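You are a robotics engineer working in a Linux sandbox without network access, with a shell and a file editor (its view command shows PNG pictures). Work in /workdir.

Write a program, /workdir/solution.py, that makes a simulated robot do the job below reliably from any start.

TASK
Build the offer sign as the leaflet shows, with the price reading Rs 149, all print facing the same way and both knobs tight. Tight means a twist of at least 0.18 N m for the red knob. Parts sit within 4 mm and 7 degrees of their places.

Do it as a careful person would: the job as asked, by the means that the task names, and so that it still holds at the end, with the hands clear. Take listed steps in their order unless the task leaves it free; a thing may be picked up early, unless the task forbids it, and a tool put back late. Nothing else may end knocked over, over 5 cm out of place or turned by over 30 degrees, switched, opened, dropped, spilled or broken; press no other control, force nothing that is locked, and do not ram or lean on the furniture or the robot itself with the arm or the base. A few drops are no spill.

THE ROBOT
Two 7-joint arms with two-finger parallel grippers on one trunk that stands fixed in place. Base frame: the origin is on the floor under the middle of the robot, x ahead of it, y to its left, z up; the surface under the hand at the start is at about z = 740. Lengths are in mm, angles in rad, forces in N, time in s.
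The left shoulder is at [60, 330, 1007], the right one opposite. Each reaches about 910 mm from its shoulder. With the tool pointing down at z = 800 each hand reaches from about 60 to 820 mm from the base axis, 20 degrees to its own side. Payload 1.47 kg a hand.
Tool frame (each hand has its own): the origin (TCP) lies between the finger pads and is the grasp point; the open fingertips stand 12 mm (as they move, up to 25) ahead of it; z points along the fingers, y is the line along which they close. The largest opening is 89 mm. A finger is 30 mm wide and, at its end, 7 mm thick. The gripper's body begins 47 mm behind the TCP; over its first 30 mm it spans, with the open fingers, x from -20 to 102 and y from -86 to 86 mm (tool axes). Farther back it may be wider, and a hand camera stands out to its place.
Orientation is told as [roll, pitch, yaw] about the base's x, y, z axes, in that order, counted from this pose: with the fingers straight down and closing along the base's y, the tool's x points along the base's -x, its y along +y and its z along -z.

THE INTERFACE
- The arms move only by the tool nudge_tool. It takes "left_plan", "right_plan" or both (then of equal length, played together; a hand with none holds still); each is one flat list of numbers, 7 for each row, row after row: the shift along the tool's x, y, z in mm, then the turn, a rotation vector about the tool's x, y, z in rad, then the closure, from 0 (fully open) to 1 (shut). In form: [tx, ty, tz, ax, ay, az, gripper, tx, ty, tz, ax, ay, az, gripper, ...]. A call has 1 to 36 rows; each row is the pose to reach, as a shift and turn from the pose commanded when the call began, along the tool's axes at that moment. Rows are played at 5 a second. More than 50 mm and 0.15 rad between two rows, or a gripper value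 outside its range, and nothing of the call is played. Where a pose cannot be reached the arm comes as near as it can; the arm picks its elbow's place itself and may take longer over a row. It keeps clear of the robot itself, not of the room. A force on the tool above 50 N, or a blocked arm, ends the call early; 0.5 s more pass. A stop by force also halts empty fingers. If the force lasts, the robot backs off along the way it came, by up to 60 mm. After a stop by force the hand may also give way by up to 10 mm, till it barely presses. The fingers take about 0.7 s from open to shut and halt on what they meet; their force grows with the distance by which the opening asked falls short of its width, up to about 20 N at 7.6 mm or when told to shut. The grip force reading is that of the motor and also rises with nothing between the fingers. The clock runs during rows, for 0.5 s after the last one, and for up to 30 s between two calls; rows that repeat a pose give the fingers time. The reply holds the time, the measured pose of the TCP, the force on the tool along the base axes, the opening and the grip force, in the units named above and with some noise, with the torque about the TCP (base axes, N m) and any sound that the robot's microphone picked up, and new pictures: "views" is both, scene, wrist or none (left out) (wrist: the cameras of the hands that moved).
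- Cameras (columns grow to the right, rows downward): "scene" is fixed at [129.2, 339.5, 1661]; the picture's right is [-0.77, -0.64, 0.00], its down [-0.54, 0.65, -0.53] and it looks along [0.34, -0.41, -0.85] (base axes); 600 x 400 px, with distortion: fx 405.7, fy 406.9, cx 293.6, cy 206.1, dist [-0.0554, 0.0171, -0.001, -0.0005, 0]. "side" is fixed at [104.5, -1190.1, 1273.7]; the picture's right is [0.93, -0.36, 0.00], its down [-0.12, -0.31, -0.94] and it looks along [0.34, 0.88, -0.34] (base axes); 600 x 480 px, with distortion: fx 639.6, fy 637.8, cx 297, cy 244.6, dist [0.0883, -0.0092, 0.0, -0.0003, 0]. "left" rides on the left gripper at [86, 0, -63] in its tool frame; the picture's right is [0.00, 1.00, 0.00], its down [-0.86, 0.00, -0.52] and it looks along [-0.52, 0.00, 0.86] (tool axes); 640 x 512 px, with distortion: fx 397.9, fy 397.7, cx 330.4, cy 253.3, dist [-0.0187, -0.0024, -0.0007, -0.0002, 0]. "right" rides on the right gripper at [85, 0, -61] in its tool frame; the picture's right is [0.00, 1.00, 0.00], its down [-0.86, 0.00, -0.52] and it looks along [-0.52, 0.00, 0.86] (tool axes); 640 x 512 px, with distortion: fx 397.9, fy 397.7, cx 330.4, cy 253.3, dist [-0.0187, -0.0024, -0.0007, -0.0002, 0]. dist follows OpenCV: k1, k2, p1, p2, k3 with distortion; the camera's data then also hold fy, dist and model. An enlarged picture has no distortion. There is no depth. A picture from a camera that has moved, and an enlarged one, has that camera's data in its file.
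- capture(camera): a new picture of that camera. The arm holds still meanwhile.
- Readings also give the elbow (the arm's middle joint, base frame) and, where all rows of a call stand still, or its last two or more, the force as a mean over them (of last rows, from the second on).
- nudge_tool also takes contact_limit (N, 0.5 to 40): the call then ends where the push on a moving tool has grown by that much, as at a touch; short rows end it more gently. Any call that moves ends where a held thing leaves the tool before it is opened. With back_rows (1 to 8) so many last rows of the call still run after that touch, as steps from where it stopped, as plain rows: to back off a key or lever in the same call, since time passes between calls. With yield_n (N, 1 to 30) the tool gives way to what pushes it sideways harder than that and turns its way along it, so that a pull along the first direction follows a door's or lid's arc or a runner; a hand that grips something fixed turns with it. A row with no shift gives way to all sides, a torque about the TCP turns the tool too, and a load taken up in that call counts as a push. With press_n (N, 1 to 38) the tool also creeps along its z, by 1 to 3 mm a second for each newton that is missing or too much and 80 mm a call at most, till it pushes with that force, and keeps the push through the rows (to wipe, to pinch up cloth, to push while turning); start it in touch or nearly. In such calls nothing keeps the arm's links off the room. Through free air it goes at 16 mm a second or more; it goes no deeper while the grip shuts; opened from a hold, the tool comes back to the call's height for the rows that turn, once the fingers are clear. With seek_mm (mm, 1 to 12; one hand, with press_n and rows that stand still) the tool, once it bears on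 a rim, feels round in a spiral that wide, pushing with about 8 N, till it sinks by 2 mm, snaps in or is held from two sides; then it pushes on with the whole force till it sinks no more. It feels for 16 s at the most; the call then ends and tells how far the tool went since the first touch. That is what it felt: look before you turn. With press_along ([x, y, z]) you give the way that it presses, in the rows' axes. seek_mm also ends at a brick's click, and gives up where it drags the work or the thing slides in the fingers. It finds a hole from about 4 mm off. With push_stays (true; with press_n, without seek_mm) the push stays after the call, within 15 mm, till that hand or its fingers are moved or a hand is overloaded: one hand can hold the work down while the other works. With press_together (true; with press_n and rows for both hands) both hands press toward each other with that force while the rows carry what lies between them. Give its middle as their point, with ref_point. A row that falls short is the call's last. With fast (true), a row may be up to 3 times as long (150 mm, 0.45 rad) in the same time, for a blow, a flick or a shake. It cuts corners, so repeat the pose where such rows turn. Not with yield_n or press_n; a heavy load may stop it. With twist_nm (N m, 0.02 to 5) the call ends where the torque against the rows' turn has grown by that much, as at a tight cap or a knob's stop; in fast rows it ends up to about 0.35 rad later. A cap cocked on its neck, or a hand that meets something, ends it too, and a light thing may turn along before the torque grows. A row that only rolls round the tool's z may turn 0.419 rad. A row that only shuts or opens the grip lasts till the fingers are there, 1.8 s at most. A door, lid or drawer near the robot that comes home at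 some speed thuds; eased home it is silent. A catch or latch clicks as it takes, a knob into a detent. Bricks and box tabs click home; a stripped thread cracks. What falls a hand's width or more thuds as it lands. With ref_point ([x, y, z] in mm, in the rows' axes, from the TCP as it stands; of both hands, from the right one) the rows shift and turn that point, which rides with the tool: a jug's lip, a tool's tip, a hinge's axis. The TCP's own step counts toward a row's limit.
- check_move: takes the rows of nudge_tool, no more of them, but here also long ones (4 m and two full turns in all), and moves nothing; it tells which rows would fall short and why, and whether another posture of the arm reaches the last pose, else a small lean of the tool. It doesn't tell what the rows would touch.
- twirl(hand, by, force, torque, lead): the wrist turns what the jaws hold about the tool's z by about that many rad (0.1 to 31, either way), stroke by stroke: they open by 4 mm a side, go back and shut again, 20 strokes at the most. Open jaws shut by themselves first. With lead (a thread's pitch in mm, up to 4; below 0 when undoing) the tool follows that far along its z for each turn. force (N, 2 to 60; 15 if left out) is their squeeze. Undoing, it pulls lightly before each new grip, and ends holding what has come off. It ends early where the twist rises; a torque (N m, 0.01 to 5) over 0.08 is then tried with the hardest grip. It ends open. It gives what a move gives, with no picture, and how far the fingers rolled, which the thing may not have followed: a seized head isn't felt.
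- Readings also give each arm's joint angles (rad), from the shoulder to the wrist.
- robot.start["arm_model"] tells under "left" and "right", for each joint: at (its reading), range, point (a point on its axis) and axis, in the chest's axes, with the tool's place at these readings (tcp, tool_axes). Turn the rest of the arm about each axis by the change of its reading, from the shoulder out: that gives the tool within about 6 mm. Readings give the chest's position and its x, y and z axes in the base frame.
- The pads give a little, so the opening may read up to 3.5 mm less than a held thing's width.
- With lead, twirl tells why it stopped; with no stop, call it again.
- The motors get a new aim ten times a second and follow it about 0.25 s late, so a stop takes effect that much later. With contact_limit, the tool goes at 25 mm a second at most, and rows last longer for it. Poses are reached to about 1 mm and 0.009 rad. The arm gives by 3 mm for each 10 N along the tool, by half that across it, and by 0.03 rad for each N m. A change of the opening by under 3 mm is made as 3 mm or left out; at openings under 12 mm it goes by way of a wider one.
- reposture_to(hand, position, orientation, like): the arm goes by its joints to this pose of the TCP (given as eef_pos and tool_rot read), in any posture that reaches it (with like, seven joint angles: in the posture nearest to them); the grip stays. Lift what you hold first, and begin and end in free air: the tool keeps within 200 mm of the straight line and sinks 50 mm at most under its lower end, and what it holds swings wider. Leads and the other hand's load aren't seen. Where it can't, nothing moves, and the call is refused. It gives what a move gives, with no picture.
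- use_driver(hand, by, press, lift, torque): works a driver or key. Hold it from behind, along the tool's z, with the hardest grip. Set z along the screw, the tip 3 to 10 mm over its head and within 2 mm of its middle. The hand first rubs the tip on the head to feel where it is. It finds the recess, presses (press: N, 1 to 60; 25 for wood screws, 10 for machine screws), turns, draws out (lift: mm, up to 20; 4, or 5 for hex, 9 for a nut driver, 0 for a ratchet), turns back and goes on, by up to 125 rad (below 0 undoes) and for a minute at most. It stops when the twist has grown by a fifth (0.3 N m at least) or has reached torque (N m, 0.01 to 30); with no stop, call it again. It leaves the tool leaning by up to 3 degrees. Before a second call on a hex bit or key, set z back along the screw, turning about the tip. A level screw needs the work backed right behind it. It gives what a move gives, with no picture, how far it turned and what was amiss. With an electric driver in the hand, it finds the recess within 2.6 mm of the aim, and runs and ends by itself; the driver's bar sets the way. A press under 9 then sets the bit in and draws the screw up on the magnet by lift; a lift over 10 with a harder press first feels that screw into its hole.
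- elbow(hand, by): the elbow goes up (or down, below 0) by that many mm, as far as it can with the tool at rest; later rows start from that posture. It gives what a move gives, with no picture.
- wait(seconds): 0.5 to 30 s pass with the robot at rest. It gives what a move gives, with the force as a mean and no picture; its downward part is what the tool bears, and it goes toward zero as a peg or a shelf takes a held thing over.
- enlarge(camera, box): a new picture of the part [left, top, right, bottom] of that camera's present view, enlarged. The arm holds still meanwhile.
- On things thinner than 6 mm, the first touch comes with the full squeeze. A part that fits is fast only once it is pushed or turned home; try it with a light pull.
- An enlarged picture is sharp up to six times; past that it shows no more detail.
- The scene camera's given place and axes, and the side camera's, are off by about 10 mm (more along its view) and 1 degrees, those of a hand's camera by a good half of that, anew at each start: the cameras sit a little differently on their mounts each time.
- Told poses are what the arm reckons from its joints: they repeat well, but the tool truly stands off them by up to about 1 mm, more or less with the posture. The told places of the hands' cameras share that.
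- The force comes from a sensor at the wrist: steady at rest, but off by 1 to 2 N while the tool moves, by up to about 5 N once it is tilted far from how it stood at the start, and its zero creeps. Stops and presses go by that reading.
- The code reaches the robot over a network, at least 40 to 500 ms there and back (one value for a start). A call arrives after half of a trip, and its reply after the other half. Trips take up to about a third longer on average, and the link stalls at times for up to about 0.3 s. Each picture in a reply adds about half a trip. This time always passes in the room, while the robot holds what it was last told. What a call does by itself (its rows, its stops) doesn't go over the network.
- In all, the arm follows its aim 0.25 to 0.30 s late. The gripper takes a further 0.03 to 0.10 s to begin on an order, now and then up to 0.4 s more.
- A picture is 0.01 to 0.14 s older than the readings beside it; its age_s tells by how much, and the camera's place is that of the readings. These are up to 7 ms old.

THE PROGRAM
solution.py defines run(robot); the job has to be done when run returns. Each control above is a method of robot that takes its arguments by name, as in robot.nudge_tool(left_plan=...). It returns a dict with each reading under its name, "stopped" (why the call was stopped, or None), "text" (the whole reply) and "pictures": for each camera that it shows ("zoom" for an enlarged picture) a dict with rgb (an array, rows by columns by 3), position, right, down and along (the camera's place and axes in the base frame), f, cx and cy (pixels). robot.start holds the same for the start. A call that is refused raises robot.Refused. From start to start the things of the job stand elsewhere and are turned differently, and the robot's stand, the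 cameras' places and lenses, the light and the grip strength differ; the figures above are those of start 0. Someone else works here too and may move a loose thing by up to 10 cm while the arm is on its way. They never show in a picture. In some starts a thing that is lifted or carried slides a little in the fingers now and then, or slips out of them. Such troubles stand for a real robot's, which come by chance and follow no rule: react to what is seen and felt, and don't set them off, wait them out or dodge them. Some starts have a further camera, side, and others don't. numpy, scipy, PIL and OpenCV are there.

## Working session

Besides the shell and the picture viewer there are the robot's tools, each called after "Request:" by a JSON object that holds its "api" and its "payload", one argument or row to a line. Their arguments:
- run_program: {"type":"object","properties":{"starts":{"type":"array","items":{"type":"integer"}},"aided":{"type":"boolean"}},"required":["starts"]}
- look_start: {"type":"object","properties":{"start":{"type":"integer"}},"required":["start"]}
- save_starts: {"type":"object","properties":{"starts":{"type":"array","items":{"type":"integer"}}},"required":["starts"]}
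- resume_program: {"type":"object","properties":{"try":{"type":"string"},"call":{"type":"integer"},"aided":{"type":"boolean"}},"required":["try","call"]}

Start 0 reads:
clock: 0.0
left_eef_pos: [377.8, 103.8, 1086.2]
left_tool_rot: [-0.002, 0.0, 0.002]
left_wrist_force: [0.0, 0.0, 0.0]
left_wrist_torque: [0.0, 0.0, 0.0]
left_gripper_width: 88.7
left_gripper_force: 0.0
left_joint angles: [0.761, -0.3, -0.119, 2.005, -0.035, 1.435, -2.489]
left_elbow: [37.0, 360.1, 1302.0]
right_eef_pos: [439.2, -352.6, 1000.9]
right_tool_rot: [0.0, -0.002, 0.002]
right_wrist_force: [0.0, 0.0, 0.0]
right_wrist_torque: [0.0, 0.0, 0.0]
right_gripper_width: 88.7
right_gripper_force: 0.0
right_joint angles: [1.201, -0.709, -0.993, 2.232, -0.59, 1.382, -2.679]
right_elbow: [40.1, -503.1, 1248.2]
chest position: [-0.2, -0.3, 1006.9]
chest axes: [[1.0, 0.0004, 0.0], [-0.0004, 1.0, 0.0], [0.0, 0.0, 1.0]]
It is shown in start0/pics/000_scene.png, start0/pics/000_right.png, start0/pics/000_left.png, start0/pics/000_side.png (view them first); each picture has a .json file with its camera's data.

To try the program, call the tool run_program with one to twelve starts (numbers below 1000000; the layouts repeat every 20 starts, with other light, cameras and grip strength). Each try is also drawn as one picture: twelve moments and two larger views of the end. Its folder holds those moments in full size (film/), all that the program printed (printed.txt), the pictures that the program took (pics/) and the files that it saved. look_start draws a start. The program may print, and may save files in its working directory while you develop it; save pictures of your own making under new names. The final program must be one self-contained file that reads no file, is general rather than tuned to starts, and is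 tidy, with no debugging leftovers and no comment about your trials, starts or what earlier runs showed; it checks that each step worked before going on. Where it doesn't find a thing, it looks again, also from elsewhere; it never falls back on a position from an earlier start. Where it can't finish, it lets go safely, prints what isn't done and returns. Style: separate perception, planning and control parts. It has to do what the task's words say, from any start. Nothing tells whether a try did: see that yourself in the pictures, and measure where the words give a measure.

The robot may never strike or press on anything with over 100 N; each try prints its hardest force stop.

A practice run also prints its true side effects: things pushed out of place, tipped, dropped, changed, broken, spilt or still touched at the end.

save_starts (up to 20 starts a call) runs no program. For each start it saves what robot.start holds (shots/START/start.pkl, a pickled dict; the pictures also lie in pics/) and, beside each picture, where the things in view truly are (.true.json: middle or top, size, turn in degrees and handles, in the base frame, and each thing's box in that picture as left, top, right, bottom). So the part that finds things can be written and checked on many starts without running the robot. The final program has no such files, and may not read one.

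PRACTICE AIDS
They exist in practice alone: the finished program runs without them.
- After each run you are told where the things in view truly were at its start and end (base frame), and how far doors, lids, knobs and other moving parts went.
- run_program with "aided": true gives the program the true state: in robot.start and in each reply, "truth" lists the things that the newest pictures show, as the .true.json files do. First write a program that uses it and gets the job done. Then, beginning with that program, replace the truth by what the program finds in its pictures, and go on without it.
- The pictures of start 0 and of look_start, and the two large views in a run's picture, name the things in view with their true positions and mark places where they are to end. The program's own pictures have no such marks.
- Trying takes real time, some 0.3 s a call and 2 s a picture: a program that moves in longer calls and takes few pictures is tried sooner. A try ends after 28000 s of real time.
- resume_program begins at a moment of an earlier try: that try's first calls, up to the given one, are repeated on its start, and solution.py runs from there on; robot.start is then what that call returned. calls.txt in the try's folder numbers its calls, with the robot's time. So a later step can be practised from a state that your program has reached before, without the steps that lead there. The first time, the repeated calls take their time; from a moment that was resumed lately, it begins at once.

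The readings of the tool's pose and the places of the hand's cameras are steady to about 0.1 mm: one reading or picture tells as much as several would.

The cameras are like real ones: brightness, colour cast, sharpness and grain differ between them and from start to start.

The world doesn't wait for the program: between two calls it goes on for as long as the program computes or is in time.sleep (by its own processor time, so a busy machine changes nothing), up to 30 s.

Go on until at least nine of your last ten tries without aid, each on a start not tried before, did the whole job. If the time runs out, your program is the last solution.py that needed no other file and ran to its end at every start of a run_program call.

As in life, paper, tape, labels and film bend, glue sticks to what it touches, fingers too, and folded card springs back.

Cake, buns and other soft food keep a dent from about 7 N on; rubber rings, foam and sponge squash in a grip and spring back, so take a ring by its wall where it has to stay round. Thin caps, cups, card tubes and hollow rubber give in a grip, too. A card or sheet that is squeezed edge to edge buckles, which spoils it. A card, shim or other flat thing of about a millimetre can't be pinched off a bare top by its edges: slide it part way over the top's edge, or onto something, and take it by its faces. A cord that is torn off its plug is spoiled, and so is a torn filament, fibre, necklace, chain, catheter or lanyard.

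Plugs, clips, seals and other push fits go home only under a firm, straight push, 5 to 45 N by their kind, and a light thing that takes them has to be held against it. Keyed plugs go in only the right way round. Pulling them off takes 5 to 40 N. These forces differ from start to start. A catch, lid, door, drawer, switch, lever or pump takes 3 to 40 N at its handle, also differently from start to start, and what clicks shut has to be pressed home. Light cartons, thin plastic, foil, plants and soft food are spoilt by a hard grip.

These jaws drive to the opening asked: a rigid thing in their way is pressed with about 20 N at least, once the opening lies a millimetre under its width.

```bash
cd /workdir; ls -laR . | head -60; cat start0/pics/*.json; python3 -c "import sys,cv2,numpy,scipy;print(sys.version,cv2.__version__,numpy.__version__,scipy.__version__)"; nproc; free -g
```

```text
.:
total 16
drwxr-xr-x  4 agent agent 4096 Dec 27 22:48 .
drwxr-xr-x 22 root  root  4096 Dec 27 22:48 ..
drwxr-xr-x  2 agent agent 4096 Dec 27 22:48 pics
drwxr-xr-x  3 agent agent 4096 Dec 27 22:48 start0

./pics:
total 8
drwxr-xr-x 2 agent agent 4096 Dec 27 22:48 .
drwxr-xr-x 4 agent agent 4096 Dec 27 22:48 ..

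./start0:
total 12
drwxr-xr-x 3 agent agent 4096 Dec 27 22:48 .
drwxr-xr-x 4 agent agent 4096 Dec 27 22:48 ..
drwxr-xr-x 2 agent agent 4096 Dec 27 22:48 pics

./start0/pics:
total 1564
drwxr-xr-x 2 agent agent   4096 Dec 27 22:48 .
drwxr-xr-x 3 agent agent   4096 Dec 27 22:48 ..
-rw-r--r-- 1 agent agent    274 Jan  1  1970 000_left.json
-rw-r--r-- 1 agent agent 444644 Jan  1  1970 000_left.png
-rw-r--r-- 1 agent agent    272 Jan  1  1970 000_right.json
-rw-r--r-- 1 agent agent 405184 Jan  1  1970 000_right.png
-rw-r--r-- 1 agent agent    276 Jan  1  1970 000_scene.json
-rw-r--r-- 1 agent agent 345882 Jan  1  1970 000_scene.png
-rw-r--r-- 1 agent agent    271 Jan  1  1970 000_side.json
-rw-r--r-- 1 agent agent 375317 Jan  1  1970 000_side.png
{"position": [292.9, 102.9, 1149.7], "right": [-0.0003, 1.0, -0.0023], "down": [0.856, 0.0013, 0.5169], "along": [0.5169, -0.0018, -0.856], "f": 397.9, "cx": 330.4, "cy": 253.3, "fy": 397.7, "dist": [-0.0187, -0.0024, -0.0007, -0.0002, 0], "model": "radial", "age_s": 0.014}{"position": [353.9, -353.2, 1061.5], "right": [0.0001, 1.0, -0.0018], "down": [0.856, 0.0008, 0.517], "along": [0.517, -0.0016, -0.856], "f": 397.9, "cx": 330.4, "cy": 253.3, "fy": 397.7, "dist": [-0.0187, -0.0024, -0.0007, -0.0002, 0], "model": "radial", "age_s": 0.024}{"position": [129.2, 339.5, 1661.0], "right": [-0.7693, -0.6389, 0.0], "down": [-0.5414, 0.6518, -0.5311], "along": [0.3394, -0.4086, -0.8473], "f": 405.7, "cx": 293.6, "cy": 206.1, "fy": 406.9, "dist": [-0.0554, 0.0171, -0.001, -0.0005, 0], "model": "radial", "age_s": 0.021}{"position": [104.5, -1190.1, 1273.7], "right": [0.9321, -0.3622, 0.0], "down": [-0.122, -0.3141, -0.9415], "along": [0.341, 0.8776, -0.337], "f": 639.6, "cx": 297.0, "cy": 244.6, "fy": 637.8, "dist": [0.0883, -0.0092, 0.0, -0.0003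, 0], "model": "radial", "age_s": 0.034}3.13.15 (main, Aug  5 2026, 12:25:43) [GCC 15.3.0] 4.12.0 2.3.5 1.16.1
2
               total        used        free      shared  buff/cache   available
Mem:               3           0           3           0           0           3
Swap:              0           0           0
```

View /workdir/start0/pics/000_scene.png

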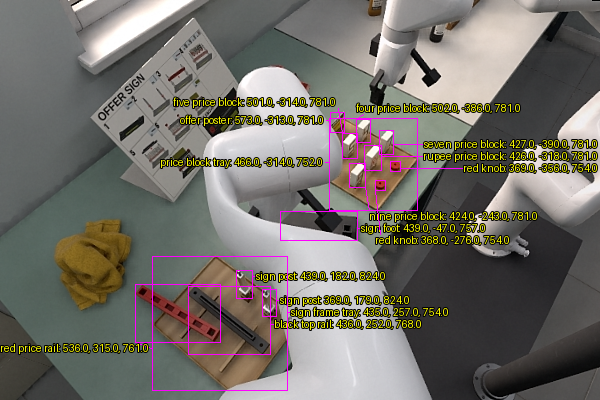

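View /workdir/start0/pics/000_right.png

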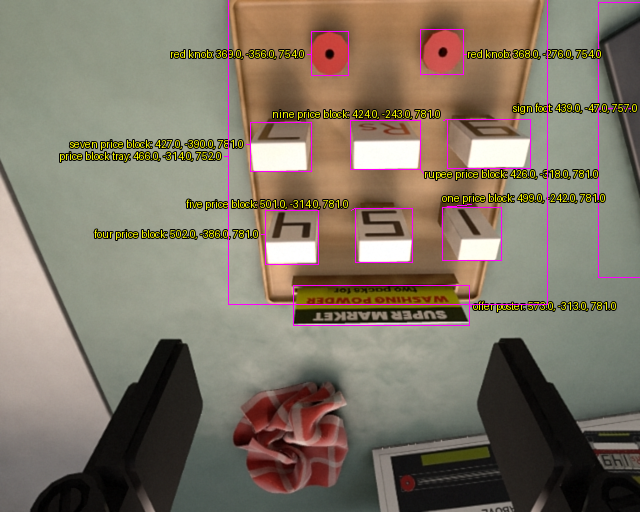

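View /workdir/start0/pics/000_left.png

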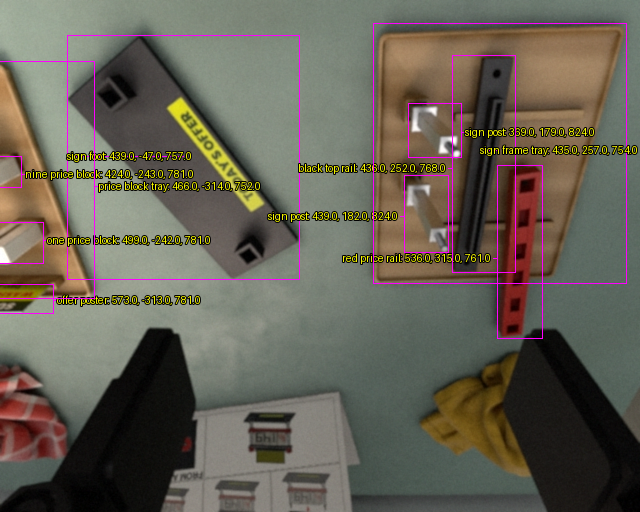

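View /workdir/start0/pics/000_side.png

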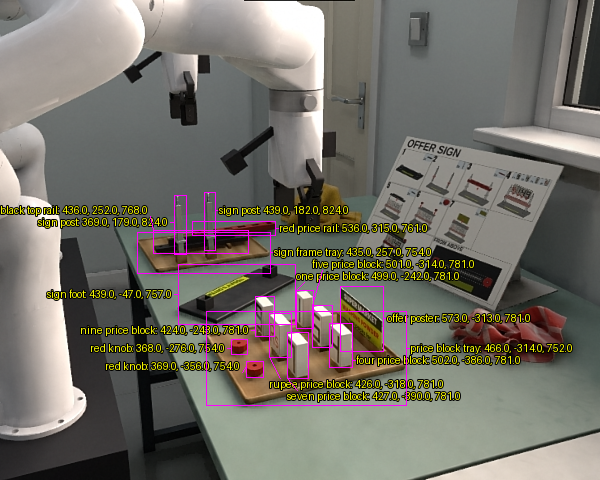

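Request:
{"api": "save_starts", "payload": {
  "starts": [0,1,2,3,4,5,6,7,8,9,10,11,12,13,14,15,16,17,18,19]
}}

```text
shots/0: start.pkl, pics/000_scene.true.json, pics/000_right.true.json, pics/000_left.true.json, pics/000_side.true.json
shots/1: start.pkl, pics/000_scene.true.json, pics/000_right.true.json, pics/000_left.true.json, pics/000_side.true.json
shots/2: start.pkl, pics/000_scene.true.json, pics/000_right.true.json, pics/000_left.true.json, pics/000_side.true.json
shots/3: start.pkl, pics/000_scene.true.json, pics/000_right.true.json, pics/000_left.true.json, pics/000_side.true.json
shots/4: start.pkl, pics/000_scene.true.json, pics/000_right.true.json, pics/000_left.true.json, pics/000_side.true.json
shots/5: start.pkl, pics/000_scene.true.json, pics/000_right.true.json, pics/000_left.true.json, pics/000_side.true.json
shots/6: start.pkl, pics/000_scene.true.json, pics/000_right.true.json, pics/000_left.true.json, pics/000_side.true.json
shots/7: start.pkl, pics/000_scene.true.json, pics/000_right.true.json, pics/000_left.true.json, pics/000_side.true.json
shots/8: start.pkl, pics/000_scene.true.json, pics/000_right.true.json, pics/000_left.true.json, pics/000_side.true.json
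shots/9: start.pkl, pics/000_scene.true.json, pics/000_right.true.json, pics/000_left.true.json, pics/000_side.true.json
shots/10: start.pkl, pics/000_scene.true.json, pics/000_right.true.json, pics/000_left.true.json, pics/000_side.true.json
shots/11: start.pkl, pics/000_scene.true.json, pics/000_right.true.json, pics/000_left.true.json, pics/000_side.true.json
shots/12: start.pkl, pics/000_scene.true.json, pics/000_right.true.json, pics/000_left.true.json, pics/000_side.true.json
shots/13: start.pkl, pics/000_scene.true.json, pics/000_right.true.json, pics/000_left.true.json, pics/000_side.true.json
shots/14: start.pkl, pics/000_scene.true.json, pics/000_right.true.json, pics/000_left.true.json, pics/000_side.true.json
shots/15: start.pkl, pics/000_scene.true.json, pics/000_right.true.json, pics/000_left.true.json, pics/000_side.true.json
shots/16: start.pkl, pics/000_scene.true.json, pics/000_right.true.json, pics/000_left.true.json, pics/000_side.true.json
shots/17: start.pkl, pics/000_scene.true.json, pics/000_right.true.json, pics/000_left.true.json, pics/000_side.true.json
shots/18: start.pkl, pics/000_scene.true.json, pics/000_right.true.json, pics/000_left.true.json, pics/000_side.true.json
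shots/19: start.pkl, pics/000_scene.true.json, pics/000_right.true.json, pics/000_left.true.json, pics/000_side.true.json
```

```bash
cd /workdir; ls -R shots/0; for f in shots/0/pics/*.true.json; do echo $f; cat $f; echo; done; python3 -c "
import pickle
d=pickle.load(open('shots/0/start.pkl','rb'))
for k,v in d.items():
    if k=='pictures':
        for c,p in v.items(): print(c,{a:(b if a!='rgb' else b.shape) for a,b in p.items()})
    else: print(k,':',v)
"
```

```text
shots/0:
pics
start.pkl

shots/0/pics:
000_left.json
000_left.png
000_left.true.json
000_right.json
000_right.png
000_right.true.json
000_scene.json
000_scene.png
000_scene.true.json
000_side.json
000_side.png
000_side.true.json
shots/0/pics/000_left.true.json
{"time_s": 0.0, "things": [{"name": "sign foot", "centre": [439.0, -47.0, 757.0], "size": [250.0, 100.0, 34.0], "yaw": -147.0, "tilt": 0, "foot_top_z": [740.0, 774.0], "box": [67, 35, 299, 279]}, {"name": "sign post", "centre": [369.0, 179.0, 824.0], "size": [21.0, 21.0, 156.0], "yaw": -88.0, "tilt": 0, "foot_top_z": [746.0, 902.0], "box": [408, 103, 461, 157]}, {"name": "sign post", "centre": [439.0, 182.0, 824.0], "size": [21.0, 21.0, 156.0], "yaw": -88.0, "tilt": 0, "foot_top_z": [746.0, 902.0], "box": [404, 175, 448, 252]}, {"name": "red price rail", "centre": [536.0, 315.0, 761.0], "size": [226.0, 26.0, 16.0], "yaw": -170.0, "tilt": 2, "foot_top_z": [749.0, 774.0], "box": [497, 165, 542, 338]}, {"name": "rupee price block", "centre": [426.0, -318.0, 781.0], "size": [44.0, 20.0, 66.0], "yaw": -89.0, "tilt": 0, "foot_top_z": [748.0, 814.0]}, {"name": "one price block", "centre": [499.0, -242.0, 781.0], "size": [30.0, 20.0, 66.0], "yaw": -89.0, "tilt": 0, "foot_top_z": [748.0, 814.0], "box": [-5, 222, 43, 263]}, {"name": "four price block", "centre":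 [502.0, -386.0, 781.0], "size": [38.0, 20.0, 66.0], "yaw": -89.0, "tilt": 0, "foot_top_z": [748.0, 814.0]}, {"name": "nine price block", "centre": [424.0, -243.0, 781.0], "size": [39.0, 20.0, 66.0], "yaw": -89.0, "tilt": 0, "foot_top_z": [748.0, 814.0], "box": [-5, 156, 21, 187]}, {"name": "black top rail", "centre": [436.0, 252.0, 768.0], "size": [226.0, 26.0, 26.0], "yaw": 2.0, "tilt": 0, "foot_top_z": [755.0, 781.0], "box": [452, 55, 515, 272]}, {"name": "offer poster", "centre": [573.0, -313.0, 781.0], "size": [150.0, 1.0, 70.0], "yaw": -89.0, "tilt": 2, "foot_top_z": [746.0, 816.0], "box": [-5, 284, 53, 313]}, {"name": "red knob", "centre": [368.0, -276.0, 754.0], "size": [28.0, 27.0, 16.0], "yaw": 91.0, "tilt": 0, "foot_top_z": [746.0, 762.0]}, {"name": "red knob", "centre": [369.0, -356.0, 754.0], "size": [28.0, 27.0, 16.0], "yaw": 91.0, "tilt": 0, "foot_top_z": [746.0, 762.0]}, {"name": "seven price block", "centre": [427.0, -390.0, 781.0], "size": [37.0, 20.0, 66.0], "yaw": -89.0, "tilt": 0, "foot_top_z": [748.0, 814.0]}, {"name": "five price block", "centre": [501.0, -314.0, 781.0], "size": [40.0, 20.0, 66.0], "yaw": -89.0, "tilt": 0, "foot_top_z": [748.0, 814.0]}, {"name": "price block tray", "centre": [466.0, -314.0, 752.0], "size": [220.0, 270.0, 24.0], "yaw": -89.0, "tilt": 0, "foot_top_z": [740.0, 764.0], "box": [-5, 61, 94, 298]}, {"name": "sign frame tray", "centre": [435.0, 257.0, 754.0], "size": [220.0, 270.0, 28.0], "yaw": -88.0, "tilt": 0, "foot_top_z": [740.0, 768.0], "box": [373, 23, 626, 283]}]}
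shots/0/pics/000_right.true.json
{"time_s": 0.0, "things": [{"name": "sign foot", "centre": [439.0, -47.0, 757.0], "size": [250.0, 100.0, 34.0], "yaw": -147.0, "tilt": 0, "foot_top_z": [740.0, 774.0], "box": [598, 2, 665, 277]}, {"name": "sign post", "centre": [369.0, 179.0, 824.0], "size": [21.0, 21.0, 156.0], "yaw": -88.0, "tilt": 0, "foot_top_z": [746.0, 902.0]}, {"name": "sign post", "centre": [439.0, 182.0, 824.0], "size": [21.0, 21.0, 156.0], "yaw": -88.0, "tilt": 0, "foot_top_z": [746.0, 902.0]}, {"name": "red price rail", "centre": [536.0, 315.0, 761.0], "size": [226.0, 26.0, 16.0], "yaw": -170.0, "tilt": 2, "foot_top_z": [749.0, 774.0]}, {"name": "rupee price block", "centre": [426.0, -318.0, 781.0], "size": [44.0, 20.0, 66.0], "yaw": -89.0, "tilt": 0, "foot_top_z": [748.0, 814.0], "box": [350, 120, 420, 169]}, {"name": "one price block", "centre": [499.0, -242.0, 781.0], "size": [30.0, 20.0, 66.0], "yaw": -89.0, "tilt": 0, "foot_top_z": [748.0, 814.0], "box": [442, 207, 501, 260]}, {"name": "four price block", "centre": [502.0, -386.0, 781.0], "size": [38.0, 20.0, 66.0], "yaw": -89.0, "tilt": 0, "foot_top_z": [748.0, 814.0], "box": [265, 210, 318, 264]}, {"name": "nine price block", "centre": [424.0, -243.0, 781.0], "size": [39.0, 20.0, 66.0], "yaw": -89.0, "tilt": 0, "foot_top_z": [748.0, 814.0], "box": [447, 119, 530, 168]}, {"name": "black top rail", "centre": [436.0, 252.0, 768.0], "size": [226.0, 26.0, 26.0], "yaw": 2.0, "tilt": 0, "foot_top_z": [755.0, 781.0]}, {"name": "offer poster", "centre": [573.0, -313.0, 781.0], "size": [150.0, 1.0, 70.0], "yaw": -89.0, "tilt": 2, "foot_top_z": [746.0, 816.0], "box": [293, 285, 469, 325]}, {"name": "red knob", "centre": [368.0, -276.0, 754.0], "size": [28.0, 27.0, 16.0], "yaw": 91.0, "tilt": 0, "foot_top_z": [746.0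, 762.0], "box": [420, 29, 463, 74]}, {"name": "red knob", "centre": [369.0, -356.0, 754.0], "size": [28.0, 27.0, 16.0], "yaw": 91.0, "tilt": 0, "foot_top_z": [746.0, 762.0], "box": [311, 31, 348, 75]}, {"name": "seven price block", "centre": [427.0, -390.0, 781.0], "size": [37.0, 20.0, 66.0], "yaw": -89.0, "tilt": 0, "foot_top_z": [748.0, 814.0], "box": [250, 122, 311, 171]}, {"name": "five price block", "centre": [501.0, -314.0, 781.0], "size": [40.0, 20.0, 66.0], "yaw": -89.0, "tilt": 0, "foot_top_z": [748.0, 814.0], "box": [355, 208, 412, 262]}, {"name": "price block tray", "centre": [466.0, -314.0, 752.0], "size": [220.0, 270.0, 24.0], "yaw": -89.0, "tilt": 0, "foot_top_z": [740.0, 764.0], "box": [228, -13, 547, 304]}, {"name": "sign frame tray", "centre": [435.0, 257.0, 754.0], "size": [220.0, 270.0, 28.0], "yaw": -88.0, "tilt": 0, "foot_top_z": [740.0, 768.0]}]}
shots/0/pics/000_scene.true.json
{"time_s": 0.0, "things": [{"name": "sign foot", "centre": [439.0, -47.0, 757.0], "size": [250.0, 100.0, 34.0], "yaw": -147.0, "tilt": 0, "foot_top_z": [740.0, 774.0], "box": [280, 211, 357, 240]}, {"name": "sign post", "centre": [369.0, 179.0, 824.0], "size": [21.0, 21.0, 156.0], "yaw": -88.0, "tilt": 0, "foot_top_z": [746.0, 902.0], "box": [262, 289, 276, 316]}, {"name": "sign post", "centre": [439.0, 182.0, 824.0], "size": [21.0, 21.0, 156.0], "yaw": -88.0, "tilt": 0, "foot_top_z": [746.0, 902.0], "box": [236, 270, 252, 298]}, {"name": "red price rail", "centre": [536.0, 315.0, 761.0], "size": [226.0, 26.0, 16.0], "yaw": -170.0, "tilt": 2, "foot_top_z": [749.0, 774.0], "box": [135, 284, 220, 342]}, {"name": "rupee price block", "centre": [426.0, -318.0, 781.0], "size": [44.0, 20.0, 66.0], "yaw": -89.0, "tilt": 0, "foot_top_z": [748.0, 814.0], "box": [364, 145, 381, 170]},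 {"name": "one price block", "centre": [499.0, -242.0, 781.0], "size": [30.0, 20.0, 66.0], "yaw": -89.0, "tilt": 0, "foot_top_z": [748.0, 814.0]}, {"name": "four price block", "centre": [502.0, -386.0, 781.0], "size": [38.0, 20.0, 66.0], "yaw": -89.0, "tilt": 0, "foot_top_z": [748.0, 814.0], "box": [356, 119, 370, 142]}, {"name": "nine price block", "centre": [424.0, -243.0, 781.0], "size": [39.0, 20.0, 66.0], "yaw": -89.0, "tilt": 0, "foot_top_z": [748.0, 814.0], "box": [349, 163, 365, 187]}, {"name": "black top rail", "centre": [436.0, 252.0, 768.0], "size": [226.0, 26.0, 26.0], "yaw": 2.0, "tilt": 0, "foot_top_z": [755.0, 781.0], "box": [188, 286, 270, 354]}, {"name": "offer poster", "centre": [573.0, -313.0, 781.0], "size": [150.0, 1.0, 70.0], "yaw": -89.0, "tilt": 2, "foot_top_z": [746.0, 816.0], "box": [330, 112, 344, 132]}, {"name": "red knob", "centre": [368.0, -276.0, 754.0], "size": [28.0, 27.0, 16.0], "yaw": 91.0, "tilt": 0, "foot_top_z": [746.0, 762.0], "box": [375, 180, 385, 190]}, {"name": "red knob", "centre": [369.0, -356.0, 754.0], "size": [28.0, 27.0, 16.0], "yaw": 91.0, "tilt": 0, "foot_top_z": [746.0, 762.0], "box": [390, 161, 400, 171]}, {"name": "seven price block", "centre": [427.0, -390.0, 781.0], "size": [37.0, 20.0, 66.0], "yaw": -89.0, "tilt": 0, "foot_top_z": [748.0, 814.0], "box": [379, 130, 393, 154]}, {"name": "five price block", "centre": [501.0, -314.0, 781.0], "size": [40.0, 20.0, 66.0], "yaw": -89.0, "tilt": 0, "foot_top_z": [748.0, 814.0], "box": [342, 133, 357, 158]}, {"name": "price block tray", "centre": [466.0, -314.0, 752.0], "size": [220.0, 270.0, 24.0], "yaw": -89.0, "tilt": 0, "foot_top_z": [740.0, 764.0], "box": [329, 118, 417, 210]}, {"name": "sign frame tray", "centre": [435.0, 257.0, 754.0], "size": [220.0, 270.0, 28.0], "yaw":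 -88.0, "tilt": 0, "foot_top_z": [740.0, 768.0], "box": [152, 256, 287, 390]}]}
shots/0/pics/000_side.true.json
{"time_s": 0.0, "things": [{"name": "sign foot", "centre": [439.0, -47.0, 757.0], "size": [250.0, 100.0, 34.0], "yaw": -147.0, "tilt": 0, "foot_top_z": [740.0, 774.0], "box": [178, 264, 295, 324]}, {"name": "sign post", "centre": [369.0, 179.0, 824.0], "size": [21.0, 21.0, 156.0], "yaw": -88.0, "tilt": 0, "foot_top_z": [746.0, 902.0], "box": [174, 195, 186, 254]}, {"name": "sign post", "centre": [439.0, 182.0, 824.0], "size": [21.0, 21.0, 156.0], "yaw": -88.0, "tilt": 0, "foot_top_z": [746.0, 902.0], "box": [204, 192, 215, 250]}, {"name": "red price rail", "centre": [536.0, 315.0, 761.0], "size": [226.0, 26.0, 16.0], "yaw": -170.0, "tilt": 2, "foot_top_z": [749.0, 774.0], "box": [192, 221, 275, 235]}, {"name": "rupee price block", "centre": [426.0, -318.0, 781.0], "size": [44.0, 20.0, 66.0], "yaw": -89.0, "tilt": 0, "foot_top_z": [748.0, 814.0], "box": [269, 313, 291, 357]}, {"name": "one price block", "centre": [499.0, -242.0, 781.0], "size": [30.0, 20.0, 66.0], "yaw": -89.0, "tilt": 0, "foot_top_z": [748.0, 814.0], "box": [296, 290, 313, 328]}, {"name": "four price block", "centre": [502.0, -386.0, 781.0], "size": [38.0, 20.0, 66.0], "yaw": -89.0, "tilt": 0, "foot_top_z": [748.0, 814.0], "box": [329, 323, 352, 367]}, {"name": "nine price block", "centre": [424.0, -243.0, 781.0], "size": [39.0, 20.0, 66.0], "yaw": -89.0, "tilt": 0, "foot_top_z": [748.0, 814.0], "box": [255, 296, 274, 336]}, {"name": "black top rail", "centre": [436.0, 252.0, 768.0], "size": [226.0, 26.0, 26.0], "yaw": 2.0, "tilt": 0, "foot_top_z": [755.0, 781.0], "box": [153, 230, 248, 253]}, {"name": "offer poster", "centre": [573.0, -313.0, 781.0], "size": [150.0, 1.0, 70.0], "yaw": -89.0, "tilt":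 2, "foot_top_z": [746.0, 816.0], "box": [340, 286, 383, 351]}, {"name": "red knob", "centre": [368.0, -276.0, 754.0], "size": [28.0, 27.0, 16.0], "yaw": 91.0, "tilt": 0, "foot_top_z": [746.0, 762.0], "box": [231, 339, 247, 354]}, {"name": "red knob", "centre": [369.0, -356.0, 754.0], "size": [28.0, 27.0, 16.0], "yaw": 91.0, "tilt": 0, "foot_top_z": [746.0, 762.0], "box": [246, 361, 263, 377]}, {"name": "seven price block", "centre": [427.0, -390.0, 781.0], "size": [37.0, 20.0, 66.0], "yaw": -89.0, "tilt": 0, "foot_top_z": [748.0, 814.0], "box": [287, 332, 308, 378]}, {"name": "five price block", "centre": [501.0, -314.0, 781.0], "size": [40.0, 20.0, 66.0], "yaw": -89.0, "tilt": 0, "foot_top_z": [748.0, 814.0], "box": [312, 305, 332, 347]}, {"name": "price block tray", "centre": [466.0, -314.0, 752.0], "size": [220.0, 270.0, 24.0], "yaw": -89.0, "tilt": 0, "foot_top_z": [740.0, 764.0], "box": [206, 311, 406, 405]}, {"name": "sign frame tray", "centre": [435.0, 257.0, 754.0], "size": [220.0, 270.0, 28.0], "yaw": -88.0, "tilt": 0, "foot_top_z": [740.0, 768.0], "box": [137, 232, 270, 273]}]}
stopped : None
text : clock: 0.0
left_eef_pos: [377.8, 103.8, 1086.2]
left_tool_rot: [-0.002, 0.0, 0.002]
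left_wrist_force: [0.0, 0.0, 0.0]
left_wrist_torque: [0.0, 0.0, 0.0]
left_gripper_width: 88.7
left_gripper_force: 0.0
left_joint angles: [0.761, -0.3, -0.119, 2.005, -0.035, 1.435, -2.489]
left_elbow: [37.0, 360.1, 1302.0]
right_eef_pos: [439.2, -352.6, 1000.9]
right_tool_rot: [0.0, -0.002, 0.002]
right_wrist_force: [0.0, 0.0, 0.0]
right_wrist_torque: [0.0, 0.0, 0.0]
right_gripper_width: 88.7
right_gripper_force: 0.0
right_joint angles: [1.201, -0.709, -0.993, 2.232, -0.59, 1.382, -2.679]
right_elbow: [40.1, -503.1, 1248.2]
chest position: [-0.2, -0.3, 1006.9]
chest axes: [[1.0, 0.0004, 0.0], [-0.0004, 1.0, 0.0], [0.0, 0.0, 1.0]]
clock : 0.0
left_eef_pos : [377.8, 103.8, 1086.2]
left_tool_rot : [-0.002, 0.0, 0.002]
left_wrist_force : [0.0, 0.0, 0.0]
left_wrist_torque : [0.0, 0.0, 0.0]
left_gripper_width : 88.7
left_gripper_force : 0.0
left_joint angles : [0.761, -0.3, -0.119, 2.005, -0.035, 1.435, -2.489]
left_elbow : [37.0, 360.1, 1302.0]
right_eef_pos : [439.2, -352.6, 1000.9]
right_tool_rot : [0.0, -0.002, 0.002]
right_wrist_force : [0.0, 0.0, 0.0]
right_wrist_torque : [0.0, 0.0, 0.0]
right_gripper_width : 88.7
right_gripper_force : 0.0
right_joint angles : [1.201, -0.709, -0.993, 2.232, -0.59, 1.382, -2.679]
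right_elbow : [40.1, -503.1, 1248.2]
chest position : [-0.2, -0.3, 1006.9]
chest axes : [[1.0, 0.0004, 0.0], [-0.0004, 1.0, 0.0], [0.0, 0.0, 1.0]]
scene {'position': array([ 129.2,  339.5, 1661. ]), 'right': array([-0.7693, -0.6389,  0.    ]), 'down': array([-0.5414,  0.6518, -0.5311]), 'along': array([ 0.3394, -0.4086, -0.8473]), 'f': 405.7, 'cx': 293.6, 'cy': 206.1, 'fy': 406.9, 'dist': array([-0.0554,  0.0171, -0.001 , -0.0005,  0.    ]), 'model': 'radial', 'age_s': 0.021, 'rgb': (400, 600, 3)}
right {'position': array([ 353.9, -353.2, 1061.5]), 'right': array([ 1.0e-04,  1.0e+00, -1.8e-03]), 'down': array([8.56e-01, 8.00e-04, 5.17e-01]), 'along': array([ 0.517 , -0.0016, -0.856 ]), 'f': 397.9, 'cx': 330.4, 'cy': 253.3, 'fy': 397.7, 'dist': array([-0.0187, -0.0024, -0.0007, -0.0002,  0.    ]), 'model': 'radial', 'age_s': 0.024, 'rgb': (512, 640, 3)}
left {'position': array([ 292.9,  102.9, 1149.7]), 'right': array([-3.0e-04,  1.0e+00, -2.3e-03]), 'down': array([0.856 , 0.0013, 0.5169]), 'along': array([ 0.5169, -0.0018, -0.856 ]), 'f': 397.9, 'cx': 330.4, 'cy': 253.3, 'fy': 397.7, 'dist': array([-0.0187, -0.0024, -0.0007, -0.0002,  0.    ]), 'model': 'radial', 'age_s': 0.014, 'rgb': (512, 640, 3)}
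side {'position': array([  104.5, -1190.1,  1273.7]), 'right': array([ 0.9321, -0.3622,  0.    ]), 'down': array([-0.122 , -0.3141, -0.9415]), 'along': array([ 0.341 ,  0.8776, -0.337 ]), 'f': 639.6, 'cx': 297.0, 'cy': 244.6, 'fy': 637.8, 'dist': array([ 0.0883, -0.0092,  0.    , -0.0003,  0.    ]), 'model': 'radial', 'age_s': 0.034, 'rgb': (480, 600, 3)}
arm_model : {'left': {'at': [0.76061, -0.30107, -0.11903, 2.00486, -0.03508, 1.43466, -2.48901], 'range': [[-3.05433, 3.05433], [-2.02458, 2.05949], [-3.05433, 3.05433], [-0.05236, 3.15905], [-3.05433, 3.05433], [-1.65806, 3.10669], [-3.05433, 3.05433]], 'point': [[60.0, 330.0, 0.0], [60.0, 330.0, 0.0], [-2.9, 389.9, 279.8], [37.4, 360.1, 295.3], [317.2, 150.1, 325.9], [317.2, 150.1, 325.9], [377.7, 103.9, 229.0]], 'axis': [[0.0, 0.0, -1.0], [0.6893, 0.7245, 0.0], [0.2148, -0.2044, -0.955], [0.6023, 0.7975, -0.0352], [-0.7879, 0.601, 0.1346], [0.6064, 0.7951, -0.0004], [-0.0007, 0.0011, 1.0]], 'slides': [False, False, False, False, False, False, False], 'tcp': [377.8, 103.8, 79.2], 'tool_axes': [[-1.0, -0.001, -0.0007], [-0.001, 1.0, -0.0011], [0.0007, -0.0011, -1.0]]}, 'right': {'at': [1.20044, -0.70913, -0.99309, 2.23297, -0.58957, 1.38282, -2.67891], 'range': [[-3.05433, 3.05433], [-2.02458, 2.05949], [-3.05433, 3.05433], [-0.05236, 3.15905], [-3.05433, 3.05433], [-1.65806, 3.10669], [-3.05433, 3.05433]], 'point': [[60.0, -330.0, 0.0], [60.0, -330.0, 0.0], [-9.1, -507.9, 222.4], [39.8, -503.5, 241.0], [370.9, -386.3, 240.6], [370.9, -386.3, 240.6], [439.0, -352.4, 143.7]], 'axis': [[0.0, 0.0, 1.0], [-0.9322, 0.3619, 0.0], [-0.2357, -0.6071, 0.7589], [-0.2791, 0.7903, 0.5455], [0.8791, 0.4389, -0.1861], [-0.4468, 0.8946, -0.0009], [0.0011, -0.0004, -1.0]], 'slides': [False, False, False, False, False, False, False], 'tcp':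 [439.1, -352.5, -6.1], 'tool_axes': [[-1.0, -0.0005, -0.0011], [-0.0005, 1.0, -0.0004], [0.0011, -0.0004, -1.0]]}}
```

```bash
cd /workdir; cat > /tmp/tab.py <<'E'
import json,pickle
for s in range(20):
    d=pickle.load(open(f'shots/{s}/start.pkl','rb'))
    print('---',s,list(d['pictures']),d['left_eef_pos'],d['left_tool_rot'],d['right_eef_pos'],d['right_tool_rot'],d['chest position'])
    T={}
    for c in d['pictures']:
        for t in json.load(open(f'shots/{s}/pics/000_{c}.true.json'))['things']:
            T[(t['name'],tuple(t['centre']))]=t
    print('; '.join(f"{t['name'].replace(' price block','').replace('sign ','')} {[int(v) for v in t['centre']]} y{t['yaw']:.0f} t{t['tilt']}" for t in T.values()))
E
python3 /tmp/tab.py
python3 - <<'E'
from PIL import Image
import os
for cam in ['scene','left','right','side']:
    ims=[Image.open(f'/workdir/shots/{s}/pics/000_{cam}.png') for s in range(20) if os.path.exists(f'/workdir/shots/{s}/pics/000_{cam}.png')]
    print(cam,len(ims),set(i.size for i in ims))
    W,H=400,320
    M=Image.new('RGB',(W*5,H*4))
    for i,im in enumerate(ims):
        im=im.copy(); im.thumbnail((W,H)); M.paste(im,((i%5)*W,(i//5)*H))
    M.save(f'/tmp/all_{cam}.png')
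E
```

```text
--- 0 ['scene', 'right', 'left', 'side'] [377.8, 103.8, 1086.2] [-0.002, 0.0, 0.002] [439.2, -352.6, 1000.9] [0.0, -0.002, 0.002] [-0.2, -0.3, 1006.9]
foot [439, -47, 757] y-147 t0; post [369, 179, 824] y-88 t0; post [439, 182, 824] y-88 t0; red price rail [536, 315, 761] y-170 t2; rupee [426, -318, 781] y-89 t0; one [499, -242, 781] y-89 t0; four [502, -386, 781] y-89 t0; nine [424, -243, 781] y-89 t0; black top rail [436, 252, 768] y2 t0; offer poster [573, -313, 781] y-89 t2; red knob [368, -276, 754] y91 t0; red knob [369, -356, 754] y91 t0; seven [427, -390, 781] y-89 t0; five [501, -314, 781] y-89 t0; price block tray [466, -314, 752] y-89 t0; frame tray [435, 257, 754] y-88 t0
--- 1 ['scene', 'right', 'left', 'side'] [430.4, 169.8, 1021.3] [0.0, 0.002, 0.002] [406.8, -275.8, 1089.9] [0.0, 0.0, 0.0] [-0.0, -0.1, 1006.8]
foot [686, -22, 757] y-130 t0; post [567, 193, 824] y-91 t0; post [637, 193, 824] y-91 t0; red price rail [659, 341, 763] y13 t0; rupee [628, -305, 781] y-91 t0; one [704, -231, 781] y-91 t0; four [702, -375, 781] y-91 t0; nine [629, -230, 781] y-91 t0; black top rail [637, 263, 768] y-1 t0; offer poster [775, -304, 781] y-91 t2; red knob [572, -261, 754] y89 t0; red knob [570, -341, 754] y89 t0; frame tray [637, 268, 754] y-91 t0; seven [627, -377, 781] y-91 t0; five [703, -303, 781] y-91 t0; price block tray [668, -303, 752] y-91 t0
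--- 2 ['scene', 'right', 'left', 'side'] [423.8, 184.0, 1006.1] [0.0, 0.0, -0.002] [399.9, -233.0, 1053.5] [-0.002, 0.0, 0.0] [-0.0, -0.1, 1006.9]
foot [587, 49, 757] y-87 t0; post [500, 297, 824] y-93 t0; post [570, 294, 824] y-93 t0; red price rail [462, 291, 759] y-94 t3; rupee [502, -212, 781] y-93 t0; one [581, -141, 781] y-93 t0; four [596, -313, 779] y177 t0; nine [506, -137, 781] y-93 t0; black top rail [689, 245, 764] y-88 t6; offer poster [651, -217, 781] y-93 t2; red knob [448, -166, 754] y87 t0; red knob [443, -246, 754] y87 t0; seven [498, -284, 781] y-93 t0; five [577, -213, 781] y-93 t0; price block tray [542, -211, 752] y-93 t0; frame tray [574, 369, 754] y-93 t0
--- 3 ['scene', 'right', 'left', 'side'] [481.1, 101.8, 1083.9] [-0.002, -0.002, 0.004] [406.1, -220.5, 1085.9] [0.0, 0.0, 0.002] [-0.1, 0.1, 1007.0]
foot [552, -61, 757] y-13 t0; post [414, 249, 824] y-110 t0; post [480, 225, 824] y-110 t0; red price rail [528, 356, 763] y-20 t0; rupee [475, -268, 781] y-90 t0; one [550, -193, 781] y-90 t0; four [550, -337, 781] y-90 t0; nine [475, -193, 781] y-90 t0; black top rail [482, 273, 768] y164 t0; offer poster [622, -265, 781] y-90 t2; red knob [418, -225, 754] y90 t0; red knob [418, -305, 754] y90 t0; seven [475, -340, 781] y-90 t0; five [550, -265, 781] y-90 t0; price block tray [515, -265, 752] y-90 t0; frame tray [506, 295, 754] y-110 t0
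--- 4 ['scene', 'right', 'left', 'side'] [417.3, 201.2, 1047.8] [0.0, 0.002, 0.002] [408.1, -218.2, 1026.0] [0.0, 0.002, -0.002] [0.1, 0.1, 1007.0]
foot [610, -8, 757] y174 t0; post [508, 265, 824] y-91 t0; post [578, 264, 824] y-91 t0; red price rail [543, 396, 763] y176 t0; rupee [517, -221, 781] y-86 t0; one [587, -142, 781] y-86 t0; four [596, -286, 781] y-86 t0; nine [512, -147, 781] y-86 t0; black top rail [553, 469, 753] y-5 t0; offer poster [664, -209, 781] y-86 t2; red knob [458, -182, 754] y94 t0; red knob [463, -262, 754] y94 t0; seven [522, -293, 781] y-86 t0; five [592, -214, 781] y-86 t0; price block tray [557, -216, 752] y-86 t0; frame tray [579, 338, 754] y-91 t0
--- 5 ['scene', 'right', 'left', 'side'] [457.2, 70.6, 1004.8] [0.0, 0.0, 0.002] [393.5, -243.3, 1066.2] [0.0, 0.0, 0.0] [0.2, -0.1, 1006.9]
foot [416, -34, 757] y86 t0; post [363, 196, 824] y-103 t0; post [431, 181, 824] y-103 t0; red price rail [508, 295, 763] y168 t0; rupee [451, -309, 781] y-96 t0; one [534, -243, 781] y-96 t0; four [495, -484, 750] y158 t90; nine [459, -235, 781] y-96 t0; black top rail [447, 249, 768] y-13 t0; offer poster [599, -323, 781] y-96 t2; red knob [399, -260, 754] y84 t0; red knob [390, -339, 754] y84 t0; seven [443, -381, 781] y-96 t0; frame tray [448, 254, 754] y-103 t0; five [526, -315, 781] y-96 t0; price block tray [491, -311, 752] y-96 t0
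--- 6 ['scene', 'right', 'left', 'side'] [447.8, 117.6, 1021.5] [0.0, 0.0, 0.002] [420.3, -193.8, 1061.5] [0.0, -0.002, 0.0] [0.1, 0.3, 1006.9]
foot [674, -15, 757] y175 t0; post [605, 220, 824] y-92 t0; post [675, 217, 824] y-92 t0; red price rail [660, 383, 762] y-171 t1; rupee [614, -256, 781] y-96 t0; one [696, -188, 781] y-96 t0; four [746, -425, 750] y141 t90; nine [622, -181, 781] y-96 t0; black top rail [523, 189, 758] y104 t34; offer poster [761, -267, 781] y-96 t2; red knob [562, -207, 754] y84 t0; red knob [554, -287, 754] y84 t0; seven [607, -327, 781] y-96 t0; five [689, -260, 781] y-96 t0; frame tray [678, 292, 754] y-92 t0; price block tray [654, -257, 752] y-96 t0
--- 7 ['scene', 'right', 'left', 'side'] [445.9, 124.0, 994.8] [0.0, 0.0, 0.002] [577.2, -276.7, 1009.9] [0.0, 0.0, 0.002] [0.0, -0.0, 1006.9]
foot [593, -29, 757] y-13 t0; post [478, 223, 824] y-94 t0; post [548, 219, 824] y-94 t0; red price rail [550, 414, 754] y176 t37; rupee [536, -265, 781] y-100 t0; one [623, -204, 781] y-100 t0; four [598, -346, 781] y-100 t0; nine [549, -191, 781] y-100 t0; black top rail [553, 288, 768] y-4 t0; offer poster [682, -288, 781] y-100 t2; red knob [488, -213, 754] y80 t0; red knob [474, -292, 754] y80 t0; five [611, -275, 781] y-100 t0; seven [524, -336, 781] y-100 t0; price block tray [576, -269, 752] y-100 t0; frame tray [553, 293, 754] y-94 t0
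--- 8 ['scene', 'right', 'left', 'side'] [437.9, 148.6, 985.5] [0.0, 0.0, 0.002] [412.0, -210.4, 1090.0] [0.0, 0.0, 0.002] [-0.2, -0.1, 1007.1]
foot [533, 43, 757] y-17 t0; post [445, 270, 824] y-90 t0; post [515, 270, 824] y-90 t0; red price rail [451, 425, 763] y-155 t2; rupee [477, -211, 781] y-87 t0; one [549, -133, 781] y-87 t0; four [612, -335, 773] y-18 t0; nine [474, -137, 781] y-87 t0; black top rail [515, 340, 768] y0 t0; offer poster [624, -202, 781] y-87 t2; red knob [418, -171, 754] y93 t0; red knob [422, -251, 754] y93 t0; frame tray [515, 345, 754] y-90 t0; seven [480, -283, 781] y-87 t0; five [552, -205, 781] y-87 t0; price block tray [517, -207, 752] y-87 t0
--- 9 ['scene', 'right', 'left', 'side'] [390.4, 30.0, 1089.9] [0.0, 0.0, 0.0] [452.4, -389.7, 1028.3] [0.0, 0.0, -0.002] [-0.0, -0.0, 1007.0]
foot [486, -98, 757] y155 t0; post [462, 115, 824] y-79 t0; post [531, 129, 824] y-79 t0; red price rail [518, 257, 763] y7 t0; rupee [470, -369, 781] y-94 t0; one [551, -300, 781] y-94 t0; four [539, -443, 781] y-94 t0; nine [476, -294, 781] y-94 t0; black top rail [517, 198, 768] y11 t0; offer poster [617, -377, 781] y-94 t2; red knob [416, -321, 754] y86 t0; red knob [410, -401, 754] y86 t0; seven [464, -440, 781] y-94 t0; five [545, -371, 781] y-94 t0; price block tray [510, -369, 752] y-94 t0; frame tray [516, 203, 754] y-79 t0
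--- 10 ['scene', 'right', 'left', 'side'] [389.2, 43.0, 1090.4] [0.0, 0.0, 0.0] [439.8, -360.8, 996.8] [0.0, 0.0, 0.0] [0.1, 0.1, 1007.1]
foot [509, -53, 757] y33 t0; post [386, 163, 824] y-90 t0; post [456, 162, 824] y-90 t0; red price rail [443, 344, 761] y-3 t9; rupee [443, -311, 781] y-91 t0; one [520, -238, 781] y-91 t0; four [552, -473, 750] y-163 t90; nine [445, -236, 781] y-91 t0; black top rail [427, 258, 768] y179 t0; offer poster [590, -311, 781] y-91 t2; red knob [387, -267, 754] y89 t0; red knob [385, -347, 754] y89 t0; seven [442, -383, 781] y-91 t0; five [518, -310, 781] y-91 t0; price block tray [483, -309, 752] y-91 t0; frame tray [457, 237, 754] y-90 t0
--- 11 ['scene', 'right', 'left', 'side'] [405.9, 223.5, 1051.1] [0.0, 0.0, 0.002] [450.6, -105.3, 1034.1] [0.0, 0.0, 0.002] [0.1, -0.1, 1007.0]
foot [532, 83, 757] y-16 t0; post [426, 347, 824] y-106 t0; post [493, 328, 824] y-106 t0; red price rail [583, 475, 763] y-178 t10; rupee [491, -157, 781] y-97 t0; one [575, -92, 781] y-97 t0; four [557, -234, 781] y-97 t0; nine [501, -82, 781] y-97 t0; black top rail [512, 395, 768] y-16 t0; offer poster [638, -172, 781] y-97 t2; red knob [440, -107, 754] y83 t0; red knob [430, -186, 754] y83 t0; seven [482, -228, 781] y-97 t0; five [566, -163, 781] y-97 t0; price block tray [531, -159, 752] y-97 t0; frame tray [513, 400, 754] y-106 t0
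--- 12 ['scene', 'right', 'left', 'side'] [388.3, 51.8, 1090.0] [0.0, 0.0, 0.0] [267.3, -672.6, 1061.9] [0.004, 0.0, 0.002] [0.1, 0.3, 1006.9]
foot [576, -115, 757] y166 t0; post [504, 113, 824] y-89 t0; post [574, 114, 824] y-89 t0; red price rail [513, 283, 762] y-14 t11; rupee [546, -389, 781] y-103 t0; one [636, -333, 781] y-103 t0; four [604, -473, 781] y-103 t0; nine [563, -316, 781] y-103 t0; black top rail [654, 100, 764] y-98 t3; offer poster [690, -419, 781] y-103 t2; red knob [501, -335, 754] y77 t0; red knob [483, -412, 754] y77 t0; frame tray [572, 189, 754] y-89 t0; seven [530, -459, 781] y-103 t0
--- 13 ['scene', 'right', 'left', 'side'] [388.4, 47.9, 1089.7] [0.0, 0.0, 0.0] [400.7, -231.0, 1040.3] [0.0, 0.0, 0.0] [-0.3, -0.1, 1006.9]
foot [494, -35, 757] y-120 t0; post [445, 178, 824] y-95 t0; post [514, 173, 824] y-95 t0; red price rail [568, 304, 763] y2 t0; rupee [489, -303, 781] y-91 t0; one [566, -230, 781] y-91 t0; four [628, -437, 773] y172 t0; nine [491, -228, 781] y-91 t0; black top rail [616, 223, 767] y-177 t2; offer poster [636, -303, 781] y-91 t2; red knob [433, -259, 754] y89 t0; red knob [432, -339, 754] y89 t0; seven [488, -375, 781] y-91 t0; five [564, -302, 781] y-91 t0; price block tray [529, -301, 752] y-91 t0; frame tray [521, 247, 754] y-95 t0
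--- 14 ['scene', 'right', 'left', 'side'] [428.6, 175.5, 1014.8] [0.002, 0.0, 0.0] [401.3, -231.2, 1088.8] [0.002, 0.0, -0.001] [-0.0, -0.0, 1007.1]
foot [654, 37, 757] y-92 t0; post [545, 220, 824] y-90 t0; post [615, 220, 824] y-90 t0; red price rail [609, 418, 758] y149 t8; rupee [572, -271, 781] y-95 t0; one [654, -203, 781] y-95 t0; four [640, -347, 781] y-95 t0; nine [579, -196, 781] y-95 t0; black top rail [700, 291, 767] y-165 t2; offer poster [719, -282, 781] y-95 t2; red knob [520, -222, 754] y85 t0; red knob [512, -302, 754] y85 t0; frame tray [615, 295, 754] y-90 t0; seven [565, -342, 781] y-95 t0; five [647, -275, 781] y-95 t0; price block tray [612, -272, 752] y-95 t0
--- 15 ['scene', 'right', 'left', 'side'] [417.2, 200.1, 1031.2] [0.0, 0.0, 0.002] [434.3, -160.3, 1051.8] [0.002, -0.002, 0.002] [-0.2, -0.2, 1007.1]
foot [589, 67, 757] y3 t0; post [553, 300, 824] y-101 t0; post [621, 287, 824] y-101 t0; red price rail [648, 425, 763] y-11 t0; rupee [593, -227, 781] y-99 t0; one [680, -165, 781] y-99 t0; four [696, -314, 766] y-99 t60; nine [606, -153, 781] y-99 t0; black top rail [635, 356, 768] y-11 t0; offer poster [741, -248, 781] y-99 t3; red knob [544, -175, 754] y81 t0; red knob [531, -254, 754] y81 t0; seven [581, -298, 781] y-99 t0; five [668, -236, 781] y-99 t0; price block tray [633, -230, 752] y-99 t0; frame tray [635, 361, 754] y-101 t0
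--- 16 ['scene', 'right', 'left', 'side'] [432.7, 163.7, 1047.3] [0.0, 0.0, 0.0] [438.5, -221.0, 1029.0] [0.0, 0.002, 0.0] [-0.1, 0.1, 1007.0]
foot [618, -9, 757] y-31 t0; post [562, 225, 824] y-95 t0; post [632, 219, 824] y-95 t0; red price rail [678, 375, 763] y166 t0; rupee [574, -261, 781] y-93 t0; one [652, -189, 781] y-93 t0; four [666, -413, 750] y-3 t90; nine [577, -186, 781] y-93 t0; black top rail [638, 289, 768] y-5 t0; offer poster [721, -265, 781] y-93 t2; red knob [519, -215, 754] y87 t0; red knob [515, -295, 754] y87 t0; seven [570, -333, 781] y-93 t0; five [649, -261, 781] y-93 t0; price block tray [614, -260, 752] y-93 t0; frame tray [638, 294, 754] y-95 t0
--- 17 ['scene', 'right', 'left', 'side'] [414.2, 206.0, 1027.2] [0.0, 0.0, 0.002] [434.7, -159.8, 1006.8] [-0.003, 0.0, 0.002] [0.1, 0.1, 1007.0]
foot [559, 75, 757] y171 t0; post [494, 304, 824] y-113 t0; post [558, 277, 824] y-113 t0; red price rail [613, 406, 763] y-23 t0; rupee [510, -202, 781] y-92 t0; one [588, -130, 781] y-92 t0; four [653, -367, 750] y25 t90; nine [513, -127, 781] y-92 t0; black top rail [579, 352, 768] y162 t0; offer poster [657, -205, 781] y-92 t2; red knob [455, -157, 754] y88 t0; red knob [452, -237, 754] y88 t0; seven [507, -274, 781] y-92 t0; five [585, -202, 781] y-92 t0; price block tray [550, -201, 752] y-92 t0; frame tray [587, 346, 754] y-113 t0
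--- 18 ['scene', 'right', 'left', 'side'] [443.3, 131.0, 1026.5] [0.0, 0.002, 0.0] [469.7, -267.3, 992.3] [-0.002, -0.002, 0.0] [0.0, 0.1, 1007.1]
foot [616, -44, 757] y-47 t0; post [550, 161, 824] y-83 t0; post [620, 170, 824] y-83 t0; red price rail [538, 308, 763] y174 t0; rupee [570, -303, 781] y-91 t0; one [646, -229, 781] y-91 t0; four [682, -385, 779] y121 t0; nine [571, -228, 781] y-91 t0; black top rail [611, 239, 768] y7 t0; offer poster [717, -302, 781] y-91 t2; red knob [513, -259, 754] y89 t0; red knob [512, -339, 754] y89 t0; seven [568, -375, 781] y-91 t0; five [645, -301, 781] y-91 t0; price block tray [610, -300, 752] y-91 t0; frame tray [610, 244, 754] y-83 t0
--- 19 ['scene', 'right', 'left', 'side'] [444.6, 130.0, 984.1] [0.0, 0.0, 0.002] [422.8, -188.7, 1051.6] [0.0, -0.002, 0.0] [-0.0, -0.0, 1007.0]
foot [611, 22, 757] y8 t0; post [474, 273, 824] y-93 t0; post [543, 269, 824] y-93 t0; red price rail [552, 409, 763] y-3 t0; rupee [505, -226, 781] y-93 t0; one [584, -155, 781] y-93 t0; four [605, -313, 780] y159 t4; nine [509, -151, 781] y-93 t0; black top rail [548, 339, 768] y-3 t0; offer poster [652, -230, 781] y-93 t2; red knob [450, -180, 754] y87 t0; red knob [446, -260, 754] y87 t0; seven [501, -298, 781] y-93 t0; five [580, -227, 781] y-93 t0; price block tray [545, -225, 752] y-93 t0; frame tray [548, 344, 754] y-93 t0
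scene 20 {(600, 400)}
left 20 {(640, 512)}
right 20 {(640, 512)}
side 20 {(600, 480)}
```

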